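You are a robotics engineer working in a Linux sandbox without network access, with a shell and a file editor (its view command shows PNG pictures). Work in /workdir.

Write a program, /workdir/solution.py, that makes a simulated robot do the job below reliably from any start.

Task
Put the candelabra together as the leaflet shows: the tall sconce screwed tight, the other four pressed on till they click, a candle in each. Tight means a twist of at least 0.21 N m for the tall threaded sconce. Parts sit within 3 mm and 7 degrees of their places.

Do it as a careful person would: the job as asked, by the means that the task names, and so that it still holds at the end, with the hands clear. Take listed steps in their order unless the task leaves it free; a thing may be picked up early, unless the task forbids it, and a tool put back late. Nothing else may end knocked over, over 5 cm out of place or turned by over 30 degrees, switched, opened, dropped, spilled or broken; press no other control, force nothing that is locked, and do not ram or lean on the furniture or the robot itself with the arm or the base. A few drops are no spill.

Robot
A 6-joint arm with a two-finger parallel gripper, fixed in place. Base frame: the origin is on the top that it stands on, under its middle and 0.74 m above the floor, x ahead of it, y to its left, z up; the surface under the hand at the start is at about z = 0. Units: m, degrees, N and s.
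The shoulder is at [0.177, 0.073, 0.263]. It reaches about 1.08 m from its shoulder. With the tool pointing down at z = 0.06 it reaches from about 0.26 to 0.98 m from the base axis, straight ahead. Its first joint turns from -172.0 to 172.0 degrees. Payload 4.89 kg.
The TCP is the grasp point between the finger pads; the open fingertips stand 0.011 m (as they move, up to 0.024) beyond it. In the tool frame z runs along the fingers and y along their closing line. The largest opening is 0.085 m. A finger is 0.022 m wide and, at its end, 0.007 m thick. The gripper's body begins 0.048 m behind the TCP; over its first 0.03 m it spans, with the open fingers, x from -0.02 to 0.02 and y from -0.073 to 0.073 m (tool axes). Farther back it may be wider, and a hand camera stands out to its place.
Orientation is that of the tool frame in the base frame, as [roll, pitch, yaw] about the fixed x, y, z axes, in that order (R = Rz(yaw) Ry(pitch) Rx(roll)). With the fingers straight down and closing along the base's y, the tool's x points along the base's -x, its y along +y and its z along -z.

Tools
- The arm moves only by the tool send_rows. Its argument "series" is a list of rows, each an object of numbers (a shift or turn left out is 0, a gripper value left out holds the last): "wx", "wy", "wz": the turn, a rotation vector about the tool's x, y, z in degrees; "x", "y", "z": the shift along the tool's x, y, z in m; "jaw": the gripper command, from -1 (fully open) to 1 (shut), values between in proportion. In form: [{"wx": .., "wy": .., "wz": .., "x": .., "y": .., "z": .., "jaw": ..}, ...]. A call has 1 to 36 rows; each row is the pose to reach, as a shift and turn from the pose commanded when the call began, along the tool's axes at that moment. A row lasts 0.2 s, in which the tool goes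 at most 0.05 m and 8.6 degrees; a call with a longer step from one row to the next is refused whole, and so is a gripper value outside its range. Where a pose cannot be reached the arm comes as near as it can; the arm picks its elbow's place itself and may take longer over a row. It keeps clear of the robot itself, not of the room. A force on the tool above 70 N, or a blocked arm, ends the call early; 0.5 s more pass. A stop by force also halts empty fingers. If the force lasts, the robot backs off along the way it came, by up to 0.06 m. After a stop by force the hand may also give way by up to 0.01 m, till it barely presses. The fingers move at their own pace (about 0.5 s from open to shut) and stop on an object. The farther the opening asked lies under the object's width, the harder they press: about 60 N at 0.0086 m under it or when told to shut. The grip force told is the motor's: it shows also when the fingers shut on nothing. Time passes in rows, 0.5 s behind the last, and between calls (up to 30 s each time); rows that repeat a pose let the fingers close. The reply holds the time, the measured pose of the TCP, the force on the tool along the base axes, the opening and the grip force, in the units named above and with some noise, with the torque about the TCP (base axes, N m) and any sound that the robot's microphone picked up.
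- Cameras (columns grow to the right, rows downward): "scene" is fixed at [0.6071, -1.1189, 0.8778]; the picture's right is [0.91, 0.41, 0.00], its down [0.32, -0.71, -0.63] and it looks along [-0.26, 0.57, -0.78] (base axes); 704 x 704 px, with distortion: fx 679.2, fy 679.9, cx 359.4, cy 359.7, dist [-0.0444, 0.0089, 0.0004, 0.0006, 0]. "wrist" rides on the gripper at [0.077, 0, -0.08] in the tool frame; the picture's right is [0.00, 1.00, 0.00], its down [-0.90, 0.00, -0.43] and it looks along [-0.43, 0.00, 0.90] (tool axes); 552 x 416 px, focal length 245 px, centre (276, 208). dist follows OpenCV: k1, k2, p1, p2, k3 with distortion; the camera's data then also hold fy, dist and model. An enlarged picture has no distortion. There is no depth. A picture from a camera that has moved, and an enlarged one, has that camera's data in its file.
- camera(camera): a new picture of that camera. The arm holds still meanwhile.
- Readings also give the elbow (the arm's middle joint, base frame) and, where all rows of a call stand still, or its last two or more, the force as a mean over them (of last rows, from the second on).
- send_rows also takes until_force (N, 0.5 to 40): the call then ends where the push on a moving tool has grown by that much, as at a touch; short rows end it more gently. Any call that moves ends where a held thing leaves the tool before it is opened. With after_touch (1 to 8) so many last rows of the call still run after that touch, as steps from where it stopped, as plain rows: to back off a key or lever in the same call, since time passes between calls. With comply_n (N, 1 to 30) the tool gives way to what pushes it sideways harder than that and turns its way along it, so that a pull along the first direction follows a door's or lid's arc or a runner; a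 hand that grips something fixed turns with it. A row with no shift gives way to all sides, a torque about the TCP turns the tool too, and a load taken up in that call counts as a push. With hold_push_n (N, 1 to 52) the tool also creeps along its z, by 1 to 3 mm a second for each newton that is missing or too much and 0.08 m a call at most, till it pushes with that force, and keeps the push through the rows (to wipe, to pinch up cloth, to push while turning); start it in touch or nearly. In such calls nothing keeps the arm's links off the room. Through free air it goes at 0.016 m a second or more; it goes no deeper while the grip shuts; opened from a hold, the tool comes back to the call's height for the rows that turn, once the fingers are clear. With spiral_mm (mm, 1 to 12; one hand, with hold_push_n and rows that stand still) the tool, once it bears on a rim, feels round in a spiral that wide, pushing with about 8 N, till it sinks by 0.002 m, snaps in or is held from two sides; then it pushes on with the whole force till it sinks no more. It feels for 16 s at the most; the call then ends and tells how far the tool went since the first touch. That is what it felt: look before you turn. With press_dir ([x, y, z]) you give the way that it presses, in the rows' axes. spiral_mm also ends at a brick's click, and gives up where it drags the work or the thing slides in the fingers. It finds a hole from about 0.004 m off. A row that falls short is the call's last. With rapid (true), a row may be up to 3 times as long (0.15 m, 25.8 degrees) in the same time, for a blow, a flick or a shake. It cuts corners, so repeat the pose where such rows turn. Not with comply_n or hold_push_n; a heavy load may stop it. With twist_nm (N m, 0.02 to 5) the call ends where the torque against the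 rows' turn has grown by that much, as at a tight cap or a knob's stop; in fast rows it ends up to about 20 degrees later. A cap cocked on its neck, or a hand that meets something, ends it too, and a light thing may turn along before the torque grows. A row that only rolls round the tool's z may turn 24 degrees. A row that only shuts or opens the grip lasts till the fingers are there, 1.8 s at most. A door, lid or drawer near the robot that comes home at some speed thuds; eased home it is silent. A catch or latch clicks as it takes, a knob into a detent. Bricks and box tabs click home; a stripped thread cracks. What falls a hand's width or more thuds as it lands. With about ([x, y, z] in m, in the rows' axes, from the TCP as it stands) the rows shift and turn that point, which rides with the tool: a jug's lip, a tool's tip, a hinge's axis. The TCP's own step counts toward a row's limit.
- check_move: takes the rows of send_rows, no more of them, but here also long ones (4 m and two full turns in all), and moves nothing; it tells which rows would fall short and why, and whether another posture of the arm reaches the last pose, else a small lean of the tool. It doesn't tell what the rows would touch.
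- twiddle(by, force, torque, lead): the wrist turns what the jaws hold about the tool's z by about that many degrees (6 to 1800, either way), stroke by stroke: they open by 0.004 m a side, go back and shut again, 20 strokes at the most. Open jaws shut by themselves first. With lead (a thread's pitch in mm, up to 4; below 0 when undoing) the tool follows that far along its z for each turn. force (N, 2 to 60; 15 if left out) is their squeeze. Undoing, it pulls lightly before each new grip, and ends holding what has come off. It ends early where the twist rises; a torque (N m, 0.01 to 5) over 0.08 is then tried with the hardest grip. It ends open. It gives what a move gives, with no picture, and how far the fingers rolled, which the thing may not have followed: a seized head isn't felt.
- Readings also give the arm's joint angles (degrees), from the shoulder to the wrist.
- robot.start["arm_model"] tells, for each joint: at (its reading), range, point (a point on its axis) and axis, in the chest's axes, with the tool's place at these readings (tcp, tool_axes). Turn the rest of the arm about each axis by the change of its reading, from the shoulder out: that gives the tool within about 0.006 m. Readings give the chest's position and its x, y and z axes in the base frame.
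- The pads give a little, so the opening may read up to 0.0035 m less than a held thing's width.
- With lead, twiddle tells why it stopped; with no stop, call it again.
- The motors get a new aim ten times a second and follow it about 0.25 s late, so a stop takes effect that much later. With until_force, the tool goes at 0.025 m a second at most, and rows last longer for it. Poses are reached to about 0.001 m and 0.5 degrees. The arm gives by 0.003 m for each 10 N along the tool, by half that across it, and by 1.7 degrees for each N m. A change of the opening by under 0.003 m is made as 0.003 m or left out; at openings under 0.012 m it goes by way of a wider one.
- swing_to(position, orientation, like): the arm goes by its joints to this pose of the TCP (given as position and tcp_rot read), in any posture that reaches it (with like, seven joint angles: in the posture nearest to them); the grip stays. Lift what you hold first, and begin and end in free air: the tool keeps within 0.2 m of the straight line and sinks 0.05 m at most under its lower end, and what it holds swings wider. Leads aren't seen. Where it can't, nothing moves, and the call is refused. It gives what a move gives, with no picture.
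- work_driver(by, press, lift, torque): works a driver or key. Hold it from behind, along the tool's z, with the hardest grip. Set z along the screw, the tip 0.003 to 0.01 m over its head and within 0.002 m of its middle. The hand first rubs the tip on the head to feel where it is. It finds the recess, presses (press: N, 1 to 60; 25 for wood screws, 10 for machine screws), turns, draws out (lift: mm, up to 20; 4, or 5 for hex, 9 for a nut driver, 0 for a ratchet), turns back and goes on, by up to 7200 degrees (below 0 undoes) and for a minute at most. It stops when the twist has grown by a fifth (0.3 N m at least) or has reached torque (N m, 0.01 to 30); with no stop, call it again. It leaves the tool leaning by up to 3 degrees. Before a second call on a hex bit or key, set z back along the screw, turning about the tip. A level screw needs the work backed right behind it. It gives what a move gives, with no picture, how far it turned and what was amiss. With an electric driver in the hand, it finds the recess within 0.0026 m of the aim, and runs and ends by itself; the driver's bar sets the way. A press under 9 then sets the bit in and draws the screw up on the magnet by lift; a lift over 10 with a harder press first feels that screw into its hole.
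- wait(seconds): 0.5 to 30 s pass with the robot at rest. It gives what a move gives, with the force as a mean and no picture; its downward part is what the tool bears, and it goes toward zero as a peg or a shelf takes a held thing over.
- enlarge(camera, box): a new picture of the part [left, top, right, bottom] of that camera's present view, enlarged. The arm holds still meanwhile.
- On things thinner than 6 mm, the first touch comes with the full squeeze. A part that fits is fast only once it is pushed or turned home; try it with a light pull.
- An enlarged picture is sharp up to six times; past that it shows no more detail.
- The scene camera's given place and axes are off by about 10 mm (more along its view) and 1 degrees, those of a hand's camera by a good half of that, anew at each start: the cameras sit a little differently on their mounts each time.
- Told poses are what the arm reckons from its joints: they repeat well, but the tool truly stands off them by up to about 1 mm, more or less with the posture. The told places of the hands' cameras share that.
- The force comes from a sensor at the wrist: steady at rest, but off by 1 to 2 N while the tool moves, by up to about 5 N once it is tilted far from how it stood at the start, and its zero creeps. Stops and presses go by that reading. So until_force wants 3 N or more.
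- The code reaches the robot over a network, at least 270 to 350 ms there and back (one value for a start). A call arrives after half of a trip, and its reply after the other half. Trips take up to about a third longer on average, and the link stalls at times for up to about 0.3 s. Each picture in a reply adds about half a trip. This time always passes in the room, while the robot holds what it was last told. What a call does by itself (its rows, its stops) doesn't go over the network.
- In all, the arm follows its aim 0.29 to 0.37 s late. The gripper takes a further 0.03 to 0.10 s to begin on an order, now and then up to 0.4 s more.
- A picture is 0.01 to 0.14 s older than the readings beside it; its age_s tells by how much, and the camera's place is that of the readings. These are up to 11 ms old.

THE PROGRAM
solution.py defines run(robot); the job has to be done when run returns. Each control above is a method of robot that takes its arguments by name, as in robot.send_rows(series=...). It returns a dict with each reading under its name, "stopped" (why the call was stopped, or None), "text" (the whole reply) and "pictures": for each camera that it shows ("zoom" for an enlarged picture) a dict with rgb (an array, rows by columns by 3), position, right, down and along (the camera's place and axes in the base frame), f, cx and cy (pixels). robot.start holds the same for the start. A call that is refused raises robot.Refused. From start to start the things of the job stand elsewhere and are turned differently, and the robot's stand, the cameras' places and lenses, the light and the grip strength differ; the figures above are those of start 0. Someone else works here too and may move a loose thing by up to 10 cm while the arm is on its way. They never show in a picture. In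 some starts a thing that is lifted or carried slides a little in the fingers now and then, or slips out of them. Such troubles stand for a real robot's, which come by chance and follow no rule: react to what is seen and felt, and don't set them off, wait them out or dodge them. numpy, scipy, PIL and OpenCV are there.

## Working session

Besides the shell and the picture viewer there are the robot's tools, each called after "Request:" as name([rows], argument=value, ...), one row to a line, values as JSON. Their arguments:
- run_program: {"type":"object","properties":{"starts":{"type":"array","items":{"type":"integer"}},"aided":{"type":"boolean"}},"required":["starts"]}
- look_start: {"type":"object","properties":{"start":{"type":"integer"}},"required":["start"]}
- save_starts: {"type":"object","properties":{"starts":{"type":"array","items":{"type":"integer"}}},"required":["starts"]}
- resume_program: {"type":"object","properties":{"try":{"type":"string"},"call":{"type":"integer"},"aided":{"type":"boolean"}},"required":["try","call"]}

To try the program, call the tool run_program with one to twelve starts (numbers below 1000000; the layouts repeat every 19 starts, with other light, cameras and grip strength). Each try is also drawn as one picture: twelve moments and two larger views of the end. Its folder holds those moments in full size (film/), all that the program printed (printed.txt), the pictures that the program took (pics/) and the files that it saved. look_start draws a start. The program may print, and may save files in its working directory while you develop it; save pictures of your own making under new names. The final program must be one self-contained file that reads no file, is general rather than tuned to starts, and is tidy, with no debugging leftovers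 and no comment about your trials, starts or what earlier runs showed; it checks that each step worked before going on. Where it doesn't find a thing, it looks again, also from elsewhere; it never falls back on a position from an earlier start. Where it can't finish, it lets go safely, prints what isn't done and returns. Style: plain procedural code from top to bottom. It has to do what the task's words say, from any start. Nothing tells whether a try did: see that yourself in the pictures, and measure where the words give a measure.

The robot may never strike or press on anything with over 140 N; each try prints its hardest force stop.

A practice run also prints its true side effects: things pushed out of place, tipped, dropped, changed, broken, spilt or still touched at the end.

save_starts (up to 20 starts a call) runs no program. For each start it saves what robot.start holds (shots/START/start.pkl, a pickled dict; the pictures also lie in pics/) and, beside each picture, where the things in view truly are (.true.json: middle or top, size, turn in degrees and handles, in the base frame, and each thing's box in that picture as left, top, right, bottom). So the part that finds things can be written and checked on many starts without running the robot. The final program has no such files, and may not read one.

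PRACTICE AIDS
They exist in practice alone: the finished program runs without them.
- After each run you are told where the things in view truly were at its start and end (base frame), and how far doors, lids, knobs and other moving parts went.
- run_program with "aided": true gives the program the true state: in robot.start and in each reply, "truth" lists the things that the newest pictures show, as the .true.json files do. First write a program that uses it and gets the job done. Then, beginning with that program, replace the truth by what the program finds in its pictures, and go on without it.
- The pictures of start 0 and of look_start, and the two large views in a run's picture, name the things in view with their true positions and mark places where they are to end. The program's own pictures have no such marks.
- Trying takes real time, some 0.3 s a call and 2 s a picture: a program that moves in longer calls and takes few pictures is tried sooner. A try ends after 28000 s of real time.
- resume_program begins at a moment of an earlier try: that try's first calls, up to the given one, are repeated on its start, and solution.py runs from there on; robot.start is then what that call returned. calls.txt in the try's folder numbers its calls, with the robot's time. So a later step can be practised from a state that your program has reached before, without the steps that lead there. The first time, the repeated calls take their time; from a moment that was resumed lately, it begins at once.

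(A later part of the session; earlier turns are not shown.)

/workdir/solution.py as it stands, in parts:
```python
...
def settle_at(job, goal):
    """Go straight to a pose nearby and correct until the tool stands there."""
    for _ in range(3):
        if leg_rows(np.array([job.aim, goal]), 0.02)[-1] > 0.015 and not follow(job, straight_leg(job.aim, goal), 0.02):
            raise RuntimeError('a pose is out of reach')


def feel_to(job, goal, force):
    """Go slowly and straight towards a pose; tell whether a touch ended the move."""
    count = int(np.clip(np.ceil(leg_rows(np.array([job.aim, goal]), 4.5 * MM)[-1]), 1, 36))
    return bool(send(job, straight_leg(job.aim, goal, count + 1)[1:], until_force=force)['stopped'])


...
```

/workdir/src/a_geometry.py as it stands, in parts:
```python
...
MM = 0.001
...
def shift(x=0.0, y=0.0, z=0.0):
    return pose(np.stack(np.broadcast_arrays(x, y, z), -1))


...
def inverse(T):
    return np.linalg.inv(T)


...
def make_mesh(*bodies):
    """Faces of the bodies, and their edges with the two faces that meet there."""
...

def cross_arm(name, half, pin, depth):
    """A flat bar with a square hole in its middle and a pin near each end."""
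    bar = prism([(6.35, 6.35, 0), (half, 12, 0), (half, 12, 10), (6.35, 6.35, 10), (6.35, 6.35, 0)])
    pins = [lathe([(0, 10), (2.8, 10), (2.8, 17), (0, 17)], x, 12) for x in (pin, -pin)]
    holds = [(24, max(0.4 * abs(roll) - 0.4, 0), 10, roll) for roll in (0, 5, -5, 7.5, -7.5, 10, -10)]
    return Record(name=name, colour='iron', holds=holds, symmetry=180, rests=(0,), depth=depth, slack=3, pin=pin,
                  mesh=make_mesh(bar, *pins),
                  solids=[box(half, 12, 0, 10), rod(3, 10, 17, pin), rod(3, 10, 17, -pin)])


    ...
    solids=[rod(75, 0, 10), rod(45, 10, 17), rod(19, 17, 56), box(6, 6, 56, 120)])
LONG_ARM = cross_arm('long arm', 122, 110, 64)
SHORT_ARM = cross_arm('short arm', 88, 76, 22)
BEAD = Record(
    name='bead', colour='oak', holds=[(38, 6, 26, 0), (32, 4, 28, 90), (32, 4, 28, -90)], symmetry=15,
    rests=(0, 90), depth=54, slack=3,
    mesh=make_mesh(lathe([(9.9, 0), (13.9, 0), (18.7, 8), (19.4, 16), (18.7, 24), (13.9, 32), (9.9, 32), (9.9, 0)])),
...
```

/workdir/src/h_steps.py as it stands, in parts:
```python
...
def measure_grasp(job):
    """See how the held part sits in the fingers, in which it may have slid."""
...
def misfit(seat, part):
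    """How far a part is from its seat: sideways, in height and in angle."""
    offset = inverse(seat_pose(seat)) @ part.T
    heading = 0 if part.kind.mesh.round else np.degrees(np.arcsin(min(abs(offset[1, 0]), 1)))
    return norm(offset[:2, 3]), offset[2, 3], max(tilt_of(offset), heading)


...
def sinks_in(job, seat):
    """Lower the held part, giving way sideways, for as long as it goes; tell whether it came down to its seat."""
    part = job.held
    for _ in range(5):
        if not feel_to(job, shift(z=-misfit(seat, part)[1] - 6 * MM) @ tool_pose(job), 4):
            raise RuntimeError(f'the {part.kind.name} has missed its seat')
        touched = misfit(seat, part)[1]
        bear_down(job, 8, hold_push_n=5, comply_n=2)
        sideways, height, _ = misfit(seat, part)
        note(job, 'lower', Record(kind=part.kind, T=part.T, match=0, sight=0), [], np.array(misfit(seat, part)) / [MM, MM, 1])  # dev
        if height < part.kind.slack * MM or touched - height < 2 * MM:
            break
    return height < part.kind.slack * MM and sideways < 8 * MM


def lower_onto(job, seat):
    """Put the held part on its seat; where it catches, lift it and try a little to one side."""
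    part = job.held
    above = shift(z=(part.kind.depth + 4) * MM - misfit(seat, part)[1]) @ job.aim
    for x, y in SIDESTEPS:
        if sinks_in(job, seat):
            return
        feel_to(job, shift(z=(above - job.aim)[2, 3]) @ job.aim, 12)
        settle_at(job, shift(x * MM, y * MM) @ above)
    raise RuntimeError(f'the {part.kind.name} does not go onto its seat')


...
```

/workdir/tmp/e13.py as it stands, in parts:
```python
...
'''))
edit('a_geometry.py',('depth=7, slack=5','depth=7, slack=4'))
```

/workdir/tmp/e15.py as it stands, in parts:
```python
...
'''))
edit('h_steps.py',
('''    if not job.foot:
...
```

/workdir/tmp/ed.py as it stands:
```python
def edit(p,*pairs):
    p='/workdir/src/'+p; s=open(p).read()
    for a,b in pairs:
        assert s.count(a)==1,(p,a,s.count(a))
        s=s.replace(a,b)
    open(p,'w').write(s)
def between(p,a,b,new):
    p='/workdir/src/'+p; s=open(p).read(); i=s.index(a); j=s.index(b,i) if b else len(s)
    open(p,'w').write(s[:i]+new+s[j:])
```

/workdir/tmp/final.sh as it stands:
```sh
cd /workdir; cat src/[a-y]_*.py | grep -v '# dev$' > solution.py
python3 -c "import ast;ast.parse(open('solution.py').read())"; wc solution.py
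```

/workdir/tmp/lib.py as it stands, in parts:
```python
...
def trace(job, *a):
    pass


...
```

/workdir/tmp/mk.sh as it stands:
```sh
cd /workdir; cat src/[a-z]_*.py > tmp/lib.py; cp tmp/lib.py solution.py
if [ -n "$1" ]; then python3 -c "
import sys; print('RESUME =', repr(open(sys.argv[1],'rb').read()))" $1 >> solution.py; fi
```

View /workdir/tmp/g.png

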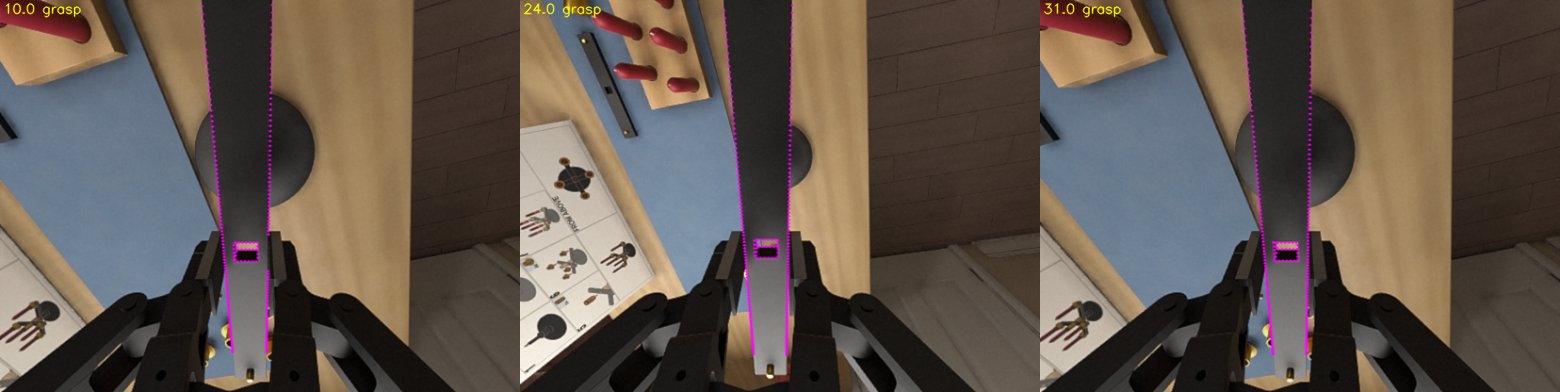

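```bash
cd /workdir && grep -h -A12 "^# 23 " runs/043_start75/trace.txt | grep "^#" | cut -c1-150;  grep -h -A12 "^# 20 " runs/044_start90/trace.txt | grep "^#" | cut -c1-150; cat > tmp/e_3.py <<'EOF'
from ed import *
edit('a_geometry.py',
("def cross_arm(name, half, pin, depth):","def cross_arm(name, half, pin, depth, slack):"),
("depth=depth, slack=3, pin=pin,\n                  mesh=make_mesh(bar, *pins),\n","depth=depth, slack=slack,\n                  pin=pin, mesh=make_mesh(bar, *pins),\n"),
("cross_arm('long arm', 122, 110, 64)","cross_arm('long arm', half=122, pin=110, depth=64, slack=8)"),
("cross_arm('short arm', 88, 76, 22)","cross_arm('short arm', half=88, pin=76, depth=22, slack=4)"),
("rests=(0, 90), depth=54, slack=3,","rests=(0, 90), depth=54, slack=8,"))
edit('h_steps.py',
('''    """Put the held part on its seat; where it catches, lift it and try a little to one side."""
    part = job.held
    above = shift(z=(part.kind.depth + 4) * MM - misfit(seat, part)[1]) @ job.aim
''','''    """Put the held part on its seat; where it catches, lift it, see if it has slid, and try a little to one side."""
    part = job.held
    above = shift(z=(part.kind.depth + 4) * MM - misfit(seat, part)[1]) @ job.aim @ job.grasp
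'''),
("""        feel_to(job, shift(z=(above - job.aim)[2, 3]) @ job.aim, 12)
        settle_at(job, shift(x * MM, y * MM) @ above)
""","""        feel_to(job, shift(z=(above - part.T)[2, 3]) @ job.aim, 12)
        measure_grasp(job)
        settle_at(job, shift(x * MM, y * MM) @ above @ inverse(job.grasp))
"""))
EOF
cd tmp && python3 e_3.py && sh final.sh && cd .. && awk 'length>120{print FILENAME": "FNR": "length": "$0}' solution.py; sh tmp/mk.sh; echo "OFFSET = True" >> solution.py
```

```text
# 23 [131] 354s lower bead at [ 499.8 -559.9   85.7] tilt 0.2 yaw -150.0 m0.00 s0.00 [0.2 3.9 0.2]
# 24 [133] 358s lower bead at [ 500.  -560.1   81.5] tilt 0.1 yaw -150.0 m0.00 s0.00 [ 0.4 -0.3  0.1]
# 25 [136] 365s second bead at [ 499.8 -559.9   80.9] tilt 0.2 yaw -150.1 m0.80 s0.82 [-0.2  0.2 -0.9]
# 26 [136] 365s seated bead at [ 499.8 -559.9   80.9] tilt 0.2 yaw -150.1 m0.00 s0.00 [ 0.3 -0.9  0.2]
## checkpoint 3 after call 136, 365 s, cpu 44
# 27 [140] 376s locate short arm at [ 220.1 -315.4   18.5] tilt 1.2 yaw -90.1 m0.82 s1.00 2
# 28 [140] 376s rested short arm at [ 220.1 -315.4   17.5] tilt 0.0 yaw -90.1 m0.00 s0.00 1.0
# 20 [107] 286s lower bead at [ 319.2 -560.    96.7] tilt 0.2 yaw -59.9 m0.00 s0.00 [0.2 5.2 0.2]
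# 21 [109] 290s lower bead at [ 319.2 -559.9   90.7] tilt 0.1 yaw -59.9 m0.00 s0.00 [ 0.2 -0.8  0.1]
# 22 [112] 296s second bead at [ 319.7 -560.1   90.4] tilt 0.5 yaw -60.0 m0.82 s0.82 [ 0.6 -0.3 -1.2]
# 23 [112] 296s seated bead at [ 319.7 -560.1   90.4] tilt 0.5 yaw -60.0 m0.00 s0.00 [ 0.6 -1.2  0.4]
## checkpoint 3 after call 112, 296 s, cpu 30
# 24 [117] 308s locate short arm at [ 220.2 -314.8   18.3] tilt 0.8 yaw -90.0 m0.80 s1.00 2
 1588  9947 77652 solution.py
```

```bash
cd /workdir && cat > tmp/e_4.py <<'EOF'
from ed import *
edit('h_steps.py',("        if height < part.kind.slack * MM or touched - height < 2 * MM:\n","        if touched - height < 2 * MM:\n"))
EOF
cd tmp && python3 e_4.py && cd .. && sh tmp/mk.sh && echo "OFFSET = True" >> solution.py
```

```text
(no output)
```

Request:
run_program(starts=[85,78,76], aided=true)

```text
start 85: the program ran to its end; ended at 1409 s after 573 calls; force stops 0; side effects: none; picture: runs/045_start85/film.png
truly, at the start (base frame, m): iron candelabra foot middle [0.393, -0.571, 0.069], turned -115.0 degrees; long cross arm middle [0.215, -0.77, 0.018], turned 90.0 degrees; short red candle middle [0.38, -0.335, 0.068], turned 90.0 degrees; short red candle middle [0.38, -0.275, 0.068], turned 90.0 degrees; short cross arm middle [0.22, -0.315, 0.018], turned 90.0 degrees; short red candle middle [0.38, -0.215, 0.068], turned 90.0 degrees; short red candle middle [0.315, -0.305, 0.068], turned 90.0 degrees; oak spacer bead middle [0.327, -0.729, 0.025], turned 11.0 degrees; short red candle middle [0.315, -0.245, 0.068], turned 90.0 degrees; drip sconce middle [0.305, -0.835, 0.026], turned 90.0 degrees; drip sconce middle [0.435, -0.865, 0.017], turned 141.0 degrees; drip sconce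 middle [0.38, -0.795, 0.026], turned 90.0 degrees; drip sconce middle [0.451, -0.748, 0.017], turned 119.0 degrees; tall threaded sconce middle [0.237, -0.182, 0.024], turned 42.0 degrees; blue felt board middle [0.295, -0.55, 0.018], turned 90.0 degrees
truly, at the end (base frame, m): iron candelabra foot middle [0.5, -0.5, 0.06], turned -105.0 degrees; long cross arm middle [0.5, -0.499, 0.064], turned 74.0 degrees; short red candle middle [0.53, -0.393, 0.133], turned 104.0 degrees; short red candle middle [0.471, -0.605, 0.133], turned 76.0 degrees; short cross arm middle [0.5, -0.499, 0.106], turned 165.0 degrees; short red candle middle [0.499, -0.5, 0.184], turned 89.0 degrees; short red candle middle [0.573, -0.52, 0.175], turned 103.0 degrees; oak spacer bead middle [0.5, -0.499, 0.082], turned 30.0 degrees; short red candle middle [0.427, -0.479, 0.175], turned 46.0 degrees; drip sconce middle [0.529, -0.393, 0.083], turned 120.0 degrees; drip sconce middle [0.471, -0.605, 0.083], turned 150.0 degrees; drip sconce middle [0.427, -0.479, 0.125], turned 99.0 degrees; drip sconce middle [0.573, -0.52, 0.125], turned 140.0 degrees; tall threaded sconce middle [0.5, -0.5, 0.129], turned -78.0 degrees; blue felt board middle [0.295, -0.55, 0.018], turned 90.0 degrees
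The candelabra is put together.
time 1409 calls 573 cpu 90 None

start 78: the program ran to its end; ended at 1385 s after 590 calls; force stops 0; side effects: none; picture: runs/045_start78/film.png
truly, at the start (base frame, m): iron candelabra foot middle [0.615, 0.163, 0.069], turned 45.0 degrees; long cross arm middle [0.36, 0.089, 0.018], turned -131.0 degrees; short red candle middle [0.81, 0.273, 0.068], turned 45.0 degrees; short red candle middle [0.852, 0.315, 0.068], turned 45.0 degrees; short cross arm middle [0.71, 0.4, 0.018], turned 45.0 degrees; short red candle middle [0.894, 0.357, 0.068], turned 45.0 degrees; short red candle middle [0.785, 0.34, 0.068], turned 45.0 degrees; oak spacer bead middle [0.515, 0.081, 0.025], turned -66.0 degrees; short red candle middle [0.827, 0.382, 0.068], turned 45.0 degrees; drip sconce middle [0.437, 0.006, 0.026], turned 41.0 degrees; drip sconce middle [0.45, -0.132, 0.026], turned 150.0 degrees; drip sconce middle [0.533, -0.085, 0.017], turned 130.0 degrees; drip sconce middle [0.541, 0.004, 0.026], turned 45.0 degrees; tall threaded sconce middle [0.813, 0.094, 0.015], turned 135.0 degrees; candelabra leaflet middle [0.428, 0.381, 0.133], turned 46.0 degrees
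truly, at the end (base frame, m): iron candelabra foot middle [0.64, 0.179, 0.069], turned 90.0 degrees; long cross arm middle [0.64, 0.178, 0.073], turned 180.0 degrees; short red candle middle [0.53, 0.178, 0.142], turned 41.0 degrees; short red candle middle [0.64, 0.103, 0.184], turned 30.0 degrees; short cross arm middle [0.64, 0.179, 0.115], turned 90.0 degrees; short red candle middle [0.64, 0.179, 0.193], turned 38.0 degrees; short red candle middle [0.75, 0.178, 0.142], turned 30.0 degrees; oak spacer bead middle [0.64, 0.179, 0.091], turned -57.0 degrees; short red candle middle [0.639, 0.255, 0.184], turned 45.0 degrees; drip sconce middle [0.641, 0.103, 0.134], turned 61.0 degrees; drip sconce middle [0.53, 0.178, 0.092], turned -178.0 degrees; drip sconce middle [0.75, 0.178, 0.092], turned 159.0 degrees; drip sconce middle [0.64, 0.255, 0.134], turned 72.0 degrees; tall threaded sconce middle [0.64, 0.179, 0.138], turned 157.0 degrees; blue felt board middle [0.598, 0.181, 0.018], turned 45.0 degrees; candelabra leaflet middle [0.428, 0.381, 0.133], turned 46.0 degrees
Trying again: the fingers did not close on the long arm as they should.
The candelabra is put together.
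time 1385 calls 590 cpu 82 None

start 76: the program ran to its end; ended at 1389 s after 587 calls; force stops 0; side effects: none; picture: runs/045_start76/film.png
truly, at the start (base frame, m): iron candelabra foot middle [0.365, -0.601, 0.069], turned 89.0 degrees; long cross arm middle [0.186, -0.827, 0.018], turned 105.0 degrees; short red candle middle [0.38, -0.335, 0.068], turned 90.0 degrees; short red candle middle [0.38, -0.275, 0.068], turned 90.0 degrees; short cross arm middle [0.22, -0.315, 0.018], turned 90.0 degrees; short red candle middle [0.38, -0.215, 0.068], turned 90.0 degrees; short red candle middle [0.315, -0.305, 0.068], turned 90.0 degrees; oak spacer bead middle [0.3, -0.75, 0.025], turned 90.0 degrees; short red candle middle [0.315, -0.245, 0.068], turned 90.0 degrees; drip sconce middle [0.305, -0.835, 0.026], turned 90.0 degrees; drip sconce middle [0.412, -0.857, 0.026], turned 12.0 degrees; drip sconce middle [0.38, -0.795, 0.026], turned 90.0 degrees; drip sconce middle [0.53, -0.757, 0.017], turned 161.0 degrees; tall threaded sconce middle [0.482, -0.486, 0.015], turned 151.0 degrees; blue felt board middle [0.295, -0.55, 0.018], turned 90.0 degrees; candelabra leaflet middle [0.02, -0.634, 0.133], turned 91.0 degrees
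truly, at the end (base frame, m): iron candelabra foot middle [0.319, -0.56, 0.069], turned 60.0 degrees; long cross arm middle [0.32, -0.56, 0.073], turned 150.0 degrees; short red candle middle [0.225, -0.504, 0.142], turned 60.0 degrees; short red candle middle [0.359, -0.494, 0.184], turned 74.0 degrees; short cross arm middle [0.32, -0.559, 0.115], turned 59.0 degrees; short red candle middle [0.32, -0.56, 0.193], turned 71.0 degrees; short red candle middle [0.414, -0.615, 0.142], turned 90.0 degrees; oak spacer bead middle [0.319, -0.559, 0.091], turned 88.0 degrees; short red candle middle [0.281, -0.625, 0.184], turned 74.0 degrees; drip sconce middle [0.359, -0.494, 0.134], turned 105.0 degrees; drip sconce middle [0.225, -0.504, 0.092], turned 61.0 degrees; drip sconce middle [0.281, -0.625, 0.134], turned 75.0 degrees; drip sconce middle [0.415, -0.615, 0.092], turned 161.0 degrees; tall threaded sconce middle [0.319, -0.56, 0.138], turned 11.0 degrees; blue felt board middle [0.295, -0.55, 0.018], turned 90.0 degrees; candelabra leaflet middle [0.02, -0.634, 0.133], turned 91.0 degrees
The candelabra is put together.
time 1389 calls 587 cpu 71 None
```

```bash
cd /workdir; python3 - <<'EOF'
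import re,glob,numpy as np,collections
for f in sorted(glob.glob('runs/045*/trace.txt')):
    out=[];n=0;errs=[]
    for l in open(f):
        if ' grasp ' in l and l.startswith('#'):
            n+=1; e=re.search(r'err \[(.*?)\]',l)
            if e: errs.append([float(x) for x in e[1].split()])
        if l.startswith('## checkpoint'): out.append(n-1); n=0
    print(f,out[1:],np.abs(errs).max(0))
EOF
grep -c "!!" runs/045*/trace.txt runs/044*/trace.txt runs/043*/trace.txt | grep -v ":0"; grep -l "crack" runs/04*/trace.txt; rm -rf bak/src_ctx3; cp -r src bak/src_ctx3
```

```text
runs/045_start76/trace.txt [2, 0, 0, 2, 0, 0, 0, 0, 2, 1, 6, 3, 2] [1.3 0.9 1.4]
runs/045_start78/trace.txt [0, 4, 8, 1, 0, 0, 0, 0, 1, 1, 2, 0, 1] [1.  1.4 1.5]
runs/045_start85/trace.txt [2, 0, 0, 1, 0, 0, 0, 0, 2, 3, 2, 0, 3] [0.8 1.2 1. ]
```

```bash
cd /workdir && sh tmp/mk.sh && echo "DROPS = ['long arm', 'bead', 'short arm', 'tall sconce', 'drip sconce']" >> solution.py && tail -2 solution.py
```

```text
    if DROPS or LIFT_DROPS: job.dice = np.random.default_rng(int(job.robot.start['pictures']['wrist']['rgb'].sum()))
DROPS = ['long arm', 'bead', 'short arm', 'tall sconce', 'drip sconce']
```

Request:
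run_program(starts=[70,72,73,74,77,79,80,82,84,87], aided=true)

```text
start 70: the program ran to its end; ended at 1821 s after 680 calls; force stops 0; side effects: none; picture: runs/046_start70/film.png
truly, at the start (base frame, m): iron candelabra foot middle [0.365, -0.402, 0.069], turned 151.0 degrees; long cross arm middle [0.162, -0.71, 0.018], turned 80.0 degrees; short red candle middle [0.33, -0.235, 0.068], turned 90.0 degrees; short red candle middle [0.33, -0.175, 0.068], turned 90.0 degrees; short cross arm middle [0.17, -0.215, 0.018], turned 90.0 degrees; short red candle middle [0.33, -0.115, 0.068], turned 90.0 degrees; short red candle middle [0.265, -0.205, 0.068], turned 90.0 degrees; oak spacer bead middle [0.25, -0.65, 0.025], turned 90.0 degrees; short red candle middle [0.265, -0.145, 0.068], turned 90.0 degrees; drip sconce middle [0.252, -0.777, 0.026], turned -39.0 degrees; drip sconce middle [0.35, -0.79, 0.026], turned 41.0 degrees; drip sconce middle [0.396, -0.686, 0.017], turned 48.0 degrees; drip sconce middle [0.338, -0.568, 0.026], turned -70.0 degrees; tall threaded sconce middle [0.213, -0.165, 0.024], turned -55.0 degrees; candelabra leaflet middle [-0.005, -0.434, 0.133], turned 87.0 degrees
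truly, at the end (base frame, m): iron candelabra foot middle [0.46, -0.4, 0.06], turned 180.0 degrees; long cross arm middle [0.46, -0.4, 0.064], turned 180.0 degrees; short red candle middle [0.35, -0.4, 0.133], turned 90.0 degrees; short red candle middle [0.57, -0.401, 0.133], turned 55.0 degrees; short cross arm middle [0.46, -0.4, 0.106], turned 90.0 degrees; short red candle middle [0.46, -0.401, 0.184], turned 87.0 degrees; short red candle middle [0.46, -0.476, 0.175], turned 95.0 degrees; oak spacer bead middle [0.461, -0.4, 0.082], turned 122.0 degrees; short red candle middle [0.461, -0.324, 0.175], turned 95.0 degrees; drip sconce middle [0.35, -0.4, 0.083], turned -20.0 degrees; drip sconce middle [0.57, -0.401, 0.083], turned 70.0 degrees; drip sconce middle [0.461, -0.324, 0.125], turned 68.0 degrees; drip sconce middle [0.46, -0.476, 0.125], turned -77.0 degrees; tall threaded sconce middle [0.46, -0.4, 0.129], turned 106.0 degrees; blue felt board middle [0.245, -0.45, 0.018], turned 90.0 degrees
Trying again: the long arm slipped out of the fingers.
Trying again: the short arm slipped out of the fingers.
Trying again: the tall sconce slipped out of the fingers.
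Trying again: the drip sconce slipped out of the fingers.
The candelabra is put together.
time 1821 calls 680 cpu 174 None

start 72: the program ran to its end; ended at 1644 s after 623 calls; force stops 0; side effects: none; picture: runs/046_start72/film.png
truly, at the start (base frame, m): iron candelabra foot middle [0.621, 0.175, 0.069], turned -140.0 degrees; long cross arm middle [0.35, 0.076, 0.018], turned -137.0 degrees; short red candle middle [0.81, 0.272, 0.068], turned 45.0 degrees; short red candle middle [0.852, 0.315, 0.068], turned 45.0 degrees; short cross arm middle [0.711, 0.4, 0.018], turned 45.0 degrees; short red candle middle [0.894, 0.357, 0.068], turned 45.0 degrees; short red candle middle [0.785, 0.339, 0.068], turned 45.0 degrees; oak spacer bead middle [0.621, -0.056, 0.016], turned 118.0 degrees; short red candle middle [0.827, 0.382, 0.068], turned 45.0 degrees; drip sconce middle [0.449, -0.144, 0.026], turned -125.0 degrees; drip sconce middle [0.358, -0.066, 0.026], turned -138.0 degrees; drip sconce middle [0.506, -0.084, 0.026], turned -87.0 degrees; drip sconce middle [0.528, 0.079, 0.026], turned -33.0 degrees; tall threaded sconce middle [0.78, 0.395, 0.024], turned 23.0 degrees; blue felt board middle [0.598, 0.18, 0.018], turned 45.0 degrees; candelabra leaflet middle [0.425, 0.399, 0.133], turned 47.0 degrees
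truly, at the end (base frame, m): iron candelabra foot middle [0.8, 0.06, 0.06], turned -135.0 degrees; long cross arm middle [0.8, 0.06, 0.064], turned -45.0 degrees; short red candle middle [0.878, -0.018, 0.133], turned 30.0 degrees; short red candle middle [0.722, 0.137, 0.133], turned 30.0 degrees; short cross arm middle [0.8, 0.06, 0.106], turned 45.0 degrees; short red candle middle [0.854, 0.114, 0.175], turned 89.0 degrees; short red candle middle [0.746, 0.007, 0.175], turned 16.0 degrees; oak spacer bead middle [0.799, 0.06, 0.082], turned -108.0 degrees; short red candle middle [0.8, 0.059, 0.184], turned 17.0 degrees; drip sconce middle [0.722, 0.137, 0.083], turned -68.0 degrees; drip sconce middle [0.878, -0.018, 0.083], turned -112.0 degrees; drip sconce middle [0.746, 0.007, 0.125], turned -68.0 degrees; drip sconce middle [0.854, 0.114, 0.125], turned 122.0 degrees; tall threaded sconce middle [0.8, 0.06, 0.129], turned -28.0 degrees
Trying again: the long arm slipped out of the fingers.
Trying again: the long arm slipped out of the fingers.
Trying again: the bead slipped out of the fingers.
Trying again: the drip sconce slipped out of the fingers.
The candelabra is put together.
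time 1644 calls 623 cpu 120 None

start 73: the program ran to its end; ended at 1636 s after 643 calls; force stops 0; side effects: none; picture: runs/046_start73/film.png
truly, at the start (base frame, m): iron candelabra foot middle [0.43, -0.538, 0.068], turned -106.0 degrees; long cross arm middle [0.212, -0.774, 0.018], turned 90.0 degrees; short red candle middle [0.38, -0.34, 0.068], turned 90.0 degrees; short red candle middle [0.38, -0.28, 0.068], turned 90.0 degrees; short cross arm middle [0.22, -0.319, 0.018], turned 90.0 degrees; short red candle middle [0.381, -0.22, 0.068], turned 90.0 degrees; short red candle middle [0.315, -0.309, 0.068], turned 90.0 degrees; oak spacer bead middle [0.304, -0.687, 0.025], turned 68.0 degrees; short red candle middle [0.315, -0.249, 0.068], turned 90.0 degrees; drip sconce middle [0.298, -0.823, 0.026], turned -134.0 degrees; drip sconce middle [0.377, -0.88, 0.026], turned 90.0 degrees; drip sconce middle [0.432, -0.789, 0.019], turned 38.0 degrees; drip sconce middle [0.378, -0.72, 0.026], turned 90.0 degrees; tall threaded sconce middle [0.452, -0.343, 0.015], turned 7.0 degrees; blue felt board middle [0.294, -0.554, 0.018], turned 90.0 degrees; candelabra leaflet middle [0.017, -0.554, 0.133], turned 91.0 degrees
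truly, at the end (base frame, m): iron candelabra foot middle [0.5, -0.56, 0.06], turned -90.0 degrees; long cross arm middle [0.5, -0.559, 0.065], turned 180.0 degrees; short red candle middle [0.61, -0.56, 0.133], turned 105.0 degrees; short red candle middle [0.39, -0.559, 0.133], turned 76.0 degrees; short cross arm middle [0.5, -0.56, 0.106], turned 90.0 degrees; short red candle middle [0.5, -0.636, 0.175], turned 75.0 degrees; short red candle middle [0.501, -0.484, 0.175], turned 105.0 degrees; oak spacer bead middle [0.5, -0.559, 0.082], turned 92.0 degrees; short red candle middle [0.5, -0.56, 0.184], turned 101.0 degrees; drip sconce middle [0.501, -0.484, 0.125], turned -106.0 degrees; drip sconce middle [0.61, -0.56, 0.083], turned -135.0 degrees; drip sconce middle [0.5, -0.636, 0.125], turned 150.0 degrees; drip sconce middle [0.39, -0.559, 0.083], turned 105.0 degrees; tall threaded sconce middle [0.5, -0.56, 0.129], turned 52.0 degrees; blue felt board middle [0.294, -0.554, 0.018], turned 90.0 degrees
Trying again: the long arm slipped out of the fingers.
Trying again: the bead slipped out of the fingers.
Trying again: the short arm slipped out of the fingers.
Trying again: the tall sconce slipped out of the fingers.
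Trying again: the drip sconce slipped out of the fingers.
The candelabra is put together.
time 1636 calls 643 cpu 105 None

start 74: the program ran to its end; ended at 1766 s after 696 calls; force stops 0; side effects: ca cup short b was dropped, not set down; ca short was dropped, not set down; ca crown was dropped, not set down; ca long was dropped, not set down; picture: runs/046_start74/film.png
truly, at the start (base frame, m): iron candelabra foot middle [0.328, -0.506, 0.069], turned 103.0 degrees; long cross arm middle [0.165, -0.77, 0.018], turned 90.0 degrees; short red candle middle [0.33, -0.335, 0.068], turned 90.0 degrees; short red candle middle [0.33, -0.275, 0.068], turned 90.0 degrees; short cross arm middle [0.17, -0.315, 0.018], turned 90.0 degrees; short red candle middle [0.33, -0.215, 0.068], turned 90.0 degrees; short red candle middle [0.265, -0.305, 0.068], turned 90.0 degrees; oak spacer bead middle [0.356, -0.693, 0.025], turned 41.0 degrees; short red candle middle [0.265, -0.245, 0.068], turned 90.0 degrees; drip sconce middle [0.252, -0.881, 0.026], turned 164.0 degrees; drip sconce middle [0.358, -0.88, 0.026], turned -103.0 degrees; drip sconce middle [0.278, -0.793, 0.026], turned -68.0 degrees; drip sconce middle [0.273, -0.687, 0.026], turned -156.0 degrees; tall threaded sconce middle [0.216, -0.236, 0.024], turned -27.0 degrees; blue felt board middle [0.245, -0.55, 0.018], turned 90.0 degrees; candelabra leaflet middle [-0.021, -0.56, 0.133], turned 93.0 degrees
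truly, at the end (base frame, m): iron candelabra foot middle [0.46, -0.5, 0.06], turned 105.0 degrees; long cross arm middle [0.46, -0.5, 0.064], turned -165.0 degrees; short red candle middle [0.354, -0.528, 0.133], turned 89.0 degrees; short red candle middle [0.566, -0.472, 0.133], turned 105.0 degrees; short cross arm middle [0.46, -0.501, 0.106], turned -75.0 degrees; short red candle middle [0.479, -0.575, 0.175], turned 90.0 degrees; short red candle middle [0.44, -0.427, 0.175], turned 105.0 degrees; oak spacer bead middle [0.46, -0.5, 0.082], turned 151.0 degrees; short red candle middle [0.46, -0.5, 0.184], turned 94.0 degrees; drip sconce middle [0.566, -0.472, 0.083], turned -167.0 degrees; drip sconce middle [0.44, -0.427, 0.125], turned -101.0 degrees; drip sconce middle [0.479, -0.574, 0.125], turned -106.0 degrees; drip sconce middle [0.353, -0.528, 0.083], turned -60.0 degrees; tall threaded sconce middle [0.46, -0.5, 0.129], turned -27.0 degrees; blue felt board middle [0.245, -0.55, 0.018], turned 90.0 degrees
Trying again: the long arm slipped out of the fingers.
Trying again: the bead slipped out of the fingers.
Trying again: the short arm slipped out of the fingers.
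Trying again: the tall sconce slipped out of the fingers.
Trying again: the drip sconce slipped out of the fingers.
The candelabra is put together.
time 1766 calls 696 cpu 132 None

start 77: the program ran to its end; ended at 1917 s after 724 calls; force stops 0; side effects: none; picture: runs/046_start77/film.png
truly, at the start (base frame, m): iron candelabra foot middle [0.433, -0.553, 0.068], turned 102.0 degrees; long cross arm middle [0.196, -0.853, 0.018], turned -108.0 degrees; short red candle middle [0.38, -0.335, 0.068], turned 90.0 degrees; short red candle middle [0.38, -0.275, 0.068], turned 90.0 degrees; short cross arm middle [0.2, -0.303, 0.018], turned -4.0 degrees; short red candle middle [0.38, -0.215, 0.068], turned 90.0 degrees; short red candle middle [0.315, -0.305, 0.068], turned 90.0 degrees; oak spacer bead middle [0.3, -0.75, 0.025], turned 90.0 degrees; short red candle middle [0.315, -0.245, 0.068], turned 90.0 degrees; drip sconce middle [0.309, -0.893, 0.026], turned 24.0 degrees; drip sconce middle [0.531, -0.773, 0.017], turned -59.0 degrees; drip sconce middle [0.443, -0.781, 0.017], turned 7.0 degrees; drip sconce middle [0.373, -0.743, 0.026], turned 124.0 degrees; tall threaded sconce middle [0.283, -0.657, 0.024], turned 109.0 degrees; blue felt board middle [0.295, -0.55, 0.018], turned 90.0 degrees
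truly, at the end (base frame, m): iron candelabra foot middle [0.499, -0.5, 0.06], turned 75.0 degrees; long cross arm middle [0.498, -0.5, 0.064], turned -105.0 degrees; short red candle middle [0.38, -0.335, 0.068], turned 90.0 degrees; short red candle middle [0.38, -0.275, 0.068], turned 90.0 degrees; short cross arm middle [0.498, -0.5, 0.099], turned -14.0 degrees; short red candle middle [0.38, -0.215, 0.068], turned 90.0 degrees; short red candle middle [0.315, -0.305, 0.068], turned 90.0 degrees; oak spacer bead middle [0.499, -0.5, 0.082], turned 113.0 degrees; short red candle middle [0.315, -0.245, 0.068], turned 90.0 degrees; drip sconce middle [0.54, -0.24, 0.017], turned 21.0 degrees; drip sconce middle [0.279, -0.64, 0.026], turned -105.0 degrees; drip sconce middle [0.24, -0.5, 0.026], turned 3.0 degrees; drip sconce middle [0.539, -0.101, 0.017], turned 3.0 degrees; tall threaded sconce middle [0.499, -0.5, 0.129], turned 44.0 degrees; candelabra leaflet middle [0.023, -0.619, 0.133], turned 88.0 degrees; blue felt board middle [0.295, -0.55, 0.018], turned 90.0 degrees
Trying again: the long arm slipped out of the fingers.
Trying again: the bead slipped out of the fingers.
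Trying again: the short arm slipped out of the fingers.
Trying again: the drip sconce slipped out of the fingers.
Trying again: a pose is out of reach.
Trying again: a pose is out of reach.
Trying again: a pose is out of reach.
Trying again: a pose is out of reach.
Trying again: the drip sconce does not click on.
Trying again: the drip sconce does not click on.
Trying again: the drip sconce does not click on.
Giving up: too many mishaps.
Not fitted: drip sconce, drip sconce, drip sconce, drip sconce, candle, candle, candle, candle, candle.
time 1917 calls 724 cpu 141 None

start 79: the program ran to its end; ended at 1582 s after 594 calls; force stops 0; side effects: none; picture: runs/046_start79/film.png
truly, at the start (base frame, m): iron candelabra foot middle [0.422, -0.492, 0.065], turned -15.0 degrees; long cross arm middle [0.151, -0.809, 0.018], turned 91.0 degrees; short red candle middle [0.325, -0.349, 0.068], turned 90.0 degrees; short red candle middle [0.325, -0.289, 0.068], turned 90.0 degrees; short cross arm middle [0.165, -0.329, 0.018], turned 90.0 degrees; short red candle middle [0.325, -0.229, 0.068], turned 90.0 degrees; short red candle middle [0.26, -0.319, 0.068], turned 90.0 degrees; oak spacer bead middle [0.269, -0.579, 0.025], turned -109.0 degrees; short red candle middle [0.26, -0.259, 0.068], turned 90.0 degrees; drip sconce middle [0.252, -0.849, 0.026], turned 90.0 degrees; drip sconce middle [0.327, -0.889, 0.026], turned 90.0 degrees; drip sconce middle [0.461, -0.776, 0.017], turned 149.0 degrees; drip sconce middle [0.336, -0.687, 0.026], turned 14.0 degrees; tall threaded sconce middle [0.424, -0.372, 0.015], turned 168.0 degrees
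truly, at the end (base frame, m): iron candelabra foot middle [0.46, -0.539, 0.06], turned -30.0 degrees; long cross arm middle [0.46, -0.54, 0.064], turned 150.0 degrees; short red candle middle [0.365, -0.485, 0.133], turned 90.0 degrees; short red candle middle [0.556, -0.595, 0.133], turned 90.0 degrees; short cross arm middle [0.46, -0.54, 0.106], turned 60.0 degrees; short red candle middle [0.422, -0.606, 0.175], turned 90.0 degrees; short red candle middle [0.498, -0.474, 0.175], turned 106.0 degrees; oak spacer bead middle [0.46, -0.54, 0.082], turned -89.0 degrees; short red candle middle [0.46, -0.539, 0.184], turned 77.0 degrees; drip sconce middle [0.365, -0.485, 0.083], turned 92.0 degrees; drip sconce middle [0.555, -0.595, 0.083], turned 92.0 degrees; drip sconce middle [0.498, -0.474, 0.125], turned 163.0 degrees; drip sconce middle [0.422, -0.606, 0.125], turned 21.0 degrees; tall threaded sconce middle [0.46, -0.539, 0.129], turned 29.0 degrees
Trying again: the long arm slipped out of the fingers.
Trying again: the bead slipped out of the fingers.
Trying again: the tall sconce slipped out of the fingers.
Trying again: the drip sconce slipped out of the fingers.
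The candelabra is put together.
time 1581 calls 594 cpu 94 None

start 80: the program ran to its end; ended at 1795 s after 595 calls; force stops 0; side effects: none; picture: runs/046_start80/film.png
truly, at the start (base frame, m): iron candelabra foot middle [0.306, -0.462, 0.069], turned -99.0 degrees; long cross arm middle [0.215, -0.72, 0.018], turned 90.0 degrees; short red candle middle [0.38, -0.285, 0.068], turned 90.0 degrees; short red candle middle [0.38, -0.225, 0.068], turned 90.0 degrees; short cross arm middle [0.22, -0.265, 0.018], turned 90.0 degrees; short red candle middle [0.38, -0.165, 0.068], turned 90.0 degrees; short red candle middle [0.315, -0.255, 0.068], turned 90.0 degrees; oak spacer bead middle [0.502, -0.715, 0.016], turned 154.0 degrees; short red candle middle [0.315, -0.195, 0.068], turned 90.0 degrees; drip sconce middle [0.301, -0.816, 0.026], turned 99.0 degrees; drip sconce middle [0.401, -0.826, 0.026], turned -140.0 degrees; drip sconce middle [0.38, -0.745, 0.026], turned 90.0 degrees; drip sconce middle [0.363, -0.595, 0.026], turned -59.0 degrees; tall threaded sconce middle [0.474, -0.379, 0.015], turned 8.0 degrees; candelabra leaflet middle [0.017, -0.494, 0.133], turned 88.0 degrees; blue felt board middle [0.295, -0.5, 0.018], turned 90.0 degrees
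truly, at the end (base frame, m): iron candelabra foot middle [0.306, -0.462, 0.069], turned -99.0 degrees; long cross arm middle [0.306, -0.462, 0.074], turned 171.0 degrees; short red candle middle [0.38, -0.285, 0.068], turned 90.0 degrees; short red candle middle [0.38, -0.225, 0.068], turned 90.0 degrees; short cross arm middle [0.457, -0.216, 0.012], turned 92.0 degrees; short red candle middle [0.38, -0.165, 0.068], turned 90.0 degrees; short red candle middle [0.315, -0.255, 0.068], turned 90.0 degrees; oak spacer bead middle [0.306, -0.461, 0.091], turned 158.0 degrees; short red candle middle [0.315, -0.195, 0.068], turned 90.0 degrees; drip sconce middle [0.301, -0.816, 0.026], turned 98.0 degrees; drip sconce middle [0.401, -0.826, 0.026], turned -140.0 degrees; drip sconce middle [0.38, -0.745, 0.026], turned 90.0 degrees; drip sconce middle [0.363, -0.595, 0.026], turned -59.0 degrees; tall threaded sconce middle [0.474, -0.379, 0.015], turned 8.0 degrees
Trying again: the long arm slipped out of the fingers.
Trying again: the bead slipped out of the fingers.
Trying again: the short arm slipped out of the fingers.
Trying again: no short arm was found.
Trying again: no short arm was found.
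Trying again: no short arm was found.
Trying again: no short arm was found.
Trying again: no short arm was found.
Trying again: no short arm was found.
Trying again: no short arm was found.
Giving up: too many mishaps.
Not fitted: short arm, tall sconce, drip sconce, drip sconce, drip sconce, drip sconce, candle, candle, candle, candle, candle.
time 1795 calls 595 cpu 451 None

start 82: the program ran to its end; ended at 1621 s after 596 calls; force stops 0; side effects: none; picture: runs/046_start82/film.png
truly, at the start (base frame, m): iron candelabra foot middle [0.376, -0.522, 0.069], turned -71.0 degrees; long cross arm middle [0.215, -0.77, 0.018], turned 90.0 degrees; short red candle middle [0.38, -0.335, 0.068], turned 90.0 degrees; short red candle middle [0.38, -0.275, 0.068], turned 90.0 degrees; short cross arm middle [0.22, -0.315, 0.018], turned 90.0 degrees; short red candle middle [0.38, -0.215, 0.068], turned 90.0 degrees; short red candle middle [0.315, -0.305, 0.068], turned 90.0 degrees; oak spacer bead middle [0.3, -0.75, 0.025], turned 90.0 degrees; short red candle middle [0.315, -0.245, 0.068], turned 90.0 degrees; drip sconce middle [0.32, -0.88, 0.026], turned -129.0 degrees; drip sconce middle [0.488, -0.883, 0.017], turned 38.0 degrees; drip sconce middle [0.38, -0.795, 0.026], turned 90.0 degrees; drip sconce middle [0.431, -0.667, 0.017], turned 151.0 degrees; tall threaded sconce middle [0.231, -0.182, 0.024], turned 83.0 degrees; candelabra leaflet middle [0.037, -0.507, 0.133], turned 95.0 degrees; blue felt board middle [0.295, -0.55, 0.018], turned 90.0 degrees
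truly, at the end (base frame, m): iron candelabra foot middle [0.34, -0.52, 0.069], turned -105.0 degrees; long cross arm middle [0.624, -0.437, 0.012], turned 108.0 degrees; short red candle middle [0.38, -0.335, 0.068], turned 90.0 degrees; short red candle middle [0.38, -0.275, 0.068], turned 90.0 degrees; short cross arm middle [0.22, -0.315, 0.018], turned 90.0 degrees; short red candle middle [0.38, -0.215, 0.068], turned 90.0 degrees; short red candle middle [0.315, -0.305, 0.068], turned 90.0 degrees; oak spacer bead middle [0.3, -0.75, 0.025], turned 90.0 degrees; short red candle middle [0.315, -0.245, 0.068], turned 90.0 degrees; drip sconce middle [0.32, -0.88, 0.026], turned -129.0 degrees; drip sconce middle [0.488, -0.883, 0.017], turned 38.0 degrees; drip sconce middle [0.38, -0.795, 0.026], turned 90.0 degrees; drip sconce middle [0.431, -0.667, 0.017], turned 151.0 degrees; tall threaded sconce middle [0.233, -0.182, 0.024], turned 3.0 degrees
Trying again: the long arm slipped out of the fingers.
Trying again: the fingers did not close on the long arm as they should.
Trying again: no long arm was found.
Trying again: no long arm was found.
Trying again: no long arm was found.
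Trying again: no long arm was found.
Trying again: no long arm was found.
Trying again: no long arm was found.
Giving up: too many mishaps.
Not fitted: long arm, bead, short arm, tall sconce, drip sconce, drip sconce, drip sconce, drip sconce, candle, candle, candle, candle, candle.
time 1620 calls 596 cpu 360 None

start 84: the program ran to its end; ended at 2251 s after 869 calls; force stops 0; side effects: ca long was dropped, not set down; ca cup short b was dropped, not set down; ca short was dropped, not set down; picture: runs/046_start84/film.png
truly, at the start (base frame, m): iron candelabra foot middle [0.313, -0.535, 0.069], turned 7.0 degrees; long cross arm middle [0.191, -0.782, 0.018], turned -102.0 degrees; short red candle middle [0.38, -0.335, 0.068], turned 90.0 degrees; short red candle middle [0.38, -0.275, 0.068], turned 90.0 degrees; short cross arm middle [0.22, -0.315, 0.018], turned 90.0 degrees; short red candle middle [0.38, -0.215, 0.068], turned 90.0 degrees; short red candle middle [0.315, -0.305, 0.068], turned 90.0 degrees; oak spacer bead middle [0.312, -0.693, 0.025], turned -58.0 degrees; short red candle middle [0.315, -0.245, 0.068], turned 90.0 degrees; drip sconce middle [0.31, -0.872, 0.026], turned 114.0 degrees; drip sconce middle [0.311, -0.794, 0.026], turned -142.0 degrees; drip sconce middle [0.562, -0.805, 0.017], turned -48.0 degrees; drip sconce middle [0.389, -0.678, 0.026], turned 90.0 degrees; tall threaded sconce middle [0.411, -0.378, 0.024], turned 172.0 degrees; candelabra leaflet middle [0.02, -0.603, 0.133], turned 91.0 degrees; blue felt board middle [0.295, -0.55, 0.018], turned 90.0 degrees
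truly, at the end (base frame, m): iron candelabra foot middle [0.314, -0.537, 0.069], turned 7.0 degrees; long cross arm middle [0.314, -0.537, 0.073], turned -173.0 degrees; short red candle middle [0.38, -0.336, 0.068], turned 90.0 degrees; short red candle middle [0.38, -0.276, 0.068], turned 90.0 degrees; short cross arm middle [0.314, -0.537, 0.108], turned 98.0 degrees; short red candle middle [0.38, -0.216, 0.068], turned 90.0 degrees; short red candle middle [0.315, -0.306, 0.068], turned 90.0 degrees; oak spacer bead middle [0.314, -0.537, 0.091], turned -61.0 degrees; short red candle middle [0.315, -0.246, 0.068], turned 90.0 degrees; drip sconce middle [0.52, -0.22, 0.017], turned -137.0 degrees; drip sconce middle [0.54, -0.36, 0.017], turned 178.0 degrees; drip sconce middle [0.539, -0.08, 0.017], turned 169.0 degrees; drip sconce middle [0.56, -0.501, 0.017], turned 153.0 degrees; tall threaded sconce middle [0.314, -0.537, 0.138], turned -125.0 degrees
Trying again: the long arm slipped out of the fingers.
Trying again: the short arm slipped out of the fingers.
Trying again: the short arm is not where it was.
Trying again: the short arm is not where it was.
Trying again: the short arm is not where it was.
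Trying again: the short arm does not go onto its seat.
Trying again: the tall sconce slipped out of the fingers.
Trying again: the drip sconce slipped out of the fingers.
Trying again: the drip sconce does not click on.
Trying again: the drip sconce does not click on.
Trying again: the drip sconce does not click on.
Trying again: the drip sconce does not click on.
Trying again: the drip sconce does not click on.
Trying again: the drip sconce does not click on.
Trying again: the drip sconce does not click on.
Giving up: too many mishaps.
Not fitted: drip sconce, drip sconce, drip sconce, drip sconce, candle, candle, candle, candle, candle.
time 2251 calls 869 cpu 150 None

start 87: the program ran to its end; ended at 1528 s after 589 calls; force stops 0; side effects: ca short was dropped, not set down; ca cup short a was dropped, not set down; ca long was dropped, not set down; picture: runs/046_start87/film.png
truly, at the start (base frame, m): iron candelabra foot middle [0.301, -0.537, 0.069], turned 0.0 degrees; long cross arm middle [0.104, -0.851, 0.018], turned -113.0 degrees; short red candle middle [0.28, -0.335, 0.068], turned 90.0 degrees; short red candle middle [0.28, -0.275, 0.068], turned 90.0 degrees; short cross arm middle [0.12, -0.315, 0.018], turned 90.0 degrees; short red candle middle [0.28, -0.215, 0.068], turned 90.0 degrees; short red candle middle [0.215, -0.305, 0.068], turned 90.0 degrees; oak spacer bead middle [0.2, -0.75, 0.025], turned 90.0 degrees; short red candle middle [0.215, -0.245, 0.068], turned 90.0 degrees; drip sconce middle [0.205, -0.835, 0.026], turned 90.0 degrees; drip sconce middle [0.301, -0.868, 0.026], turned 126.0 degrees; drip sconce middle [0.345, -0.78, 0.017], turned 128.0 degrees; drip sconce middle [0.196,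 -0.691, 0.026], turned 89.0 degrees; tall threaded sconce middle [0.18, -0.635, 0.024], turned -41.0 degrees; blue felt board middle [0.195, -0.55, 0.018], turned 90.0 degrees; candelabra leaflet middle [-0.081, -0.49, 0.133], turned 92.0 degrees
truly, at the end (base frame, m): iron candelabra foot middle [0.4, -0.539, 0.06], turned 15.0 degrees; long cross arm middle [0.4, -0.539, 0.064], turned -165.0 degrees; short red candle middle [0.294, -0.568, 0.133], turned 90.0 degrees; short red candle middle [0.506, -0.51, 0.133], turned 105.0 degrees; short cross arm middle [0.4, -0.539, 0.106], turned -75.0 degrees; short red candle middle [0.42, -0.613, 0.175], turned 91.0 degrees; short red candle middle [0.381, -0.466, 0.175], turned 104.0 degrees; oak spacer bead middle [0.4, -0.539, 0.082], turned 110.0 degrees; short red candle middle [0.4, -0.539, 0.184], turned 154.0 degrees; drip sconce middle [0.294, -0.568, 0.083], turned 104.0 degrees; drip sconce middle [0.506, -0.51, 0.083], turned 149.0 degrees; drip sconce middle [0.42, -0.613, 0.125], turned 150.0 degrees; drip sconce middle [0.38, -0.466, 0.125], turned 109.0 degrees; tall threaded sconce middle [0.4, -0.539, 0.129], turned -103.0 degrees; blue felt board middle [0.195, -0.55, 0.018], turned 90.0 degrees
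Trying again: the long arm slipped out of the fingers.
Trying again: the short arm slipped out of the fingers.
Trying again: the tall sconce slipped out of the fingers.
Trying again: the drip sconce slipped out of the fingers.
The candelabra is put together.
time 1528 calls 589 cpu 122 None
```

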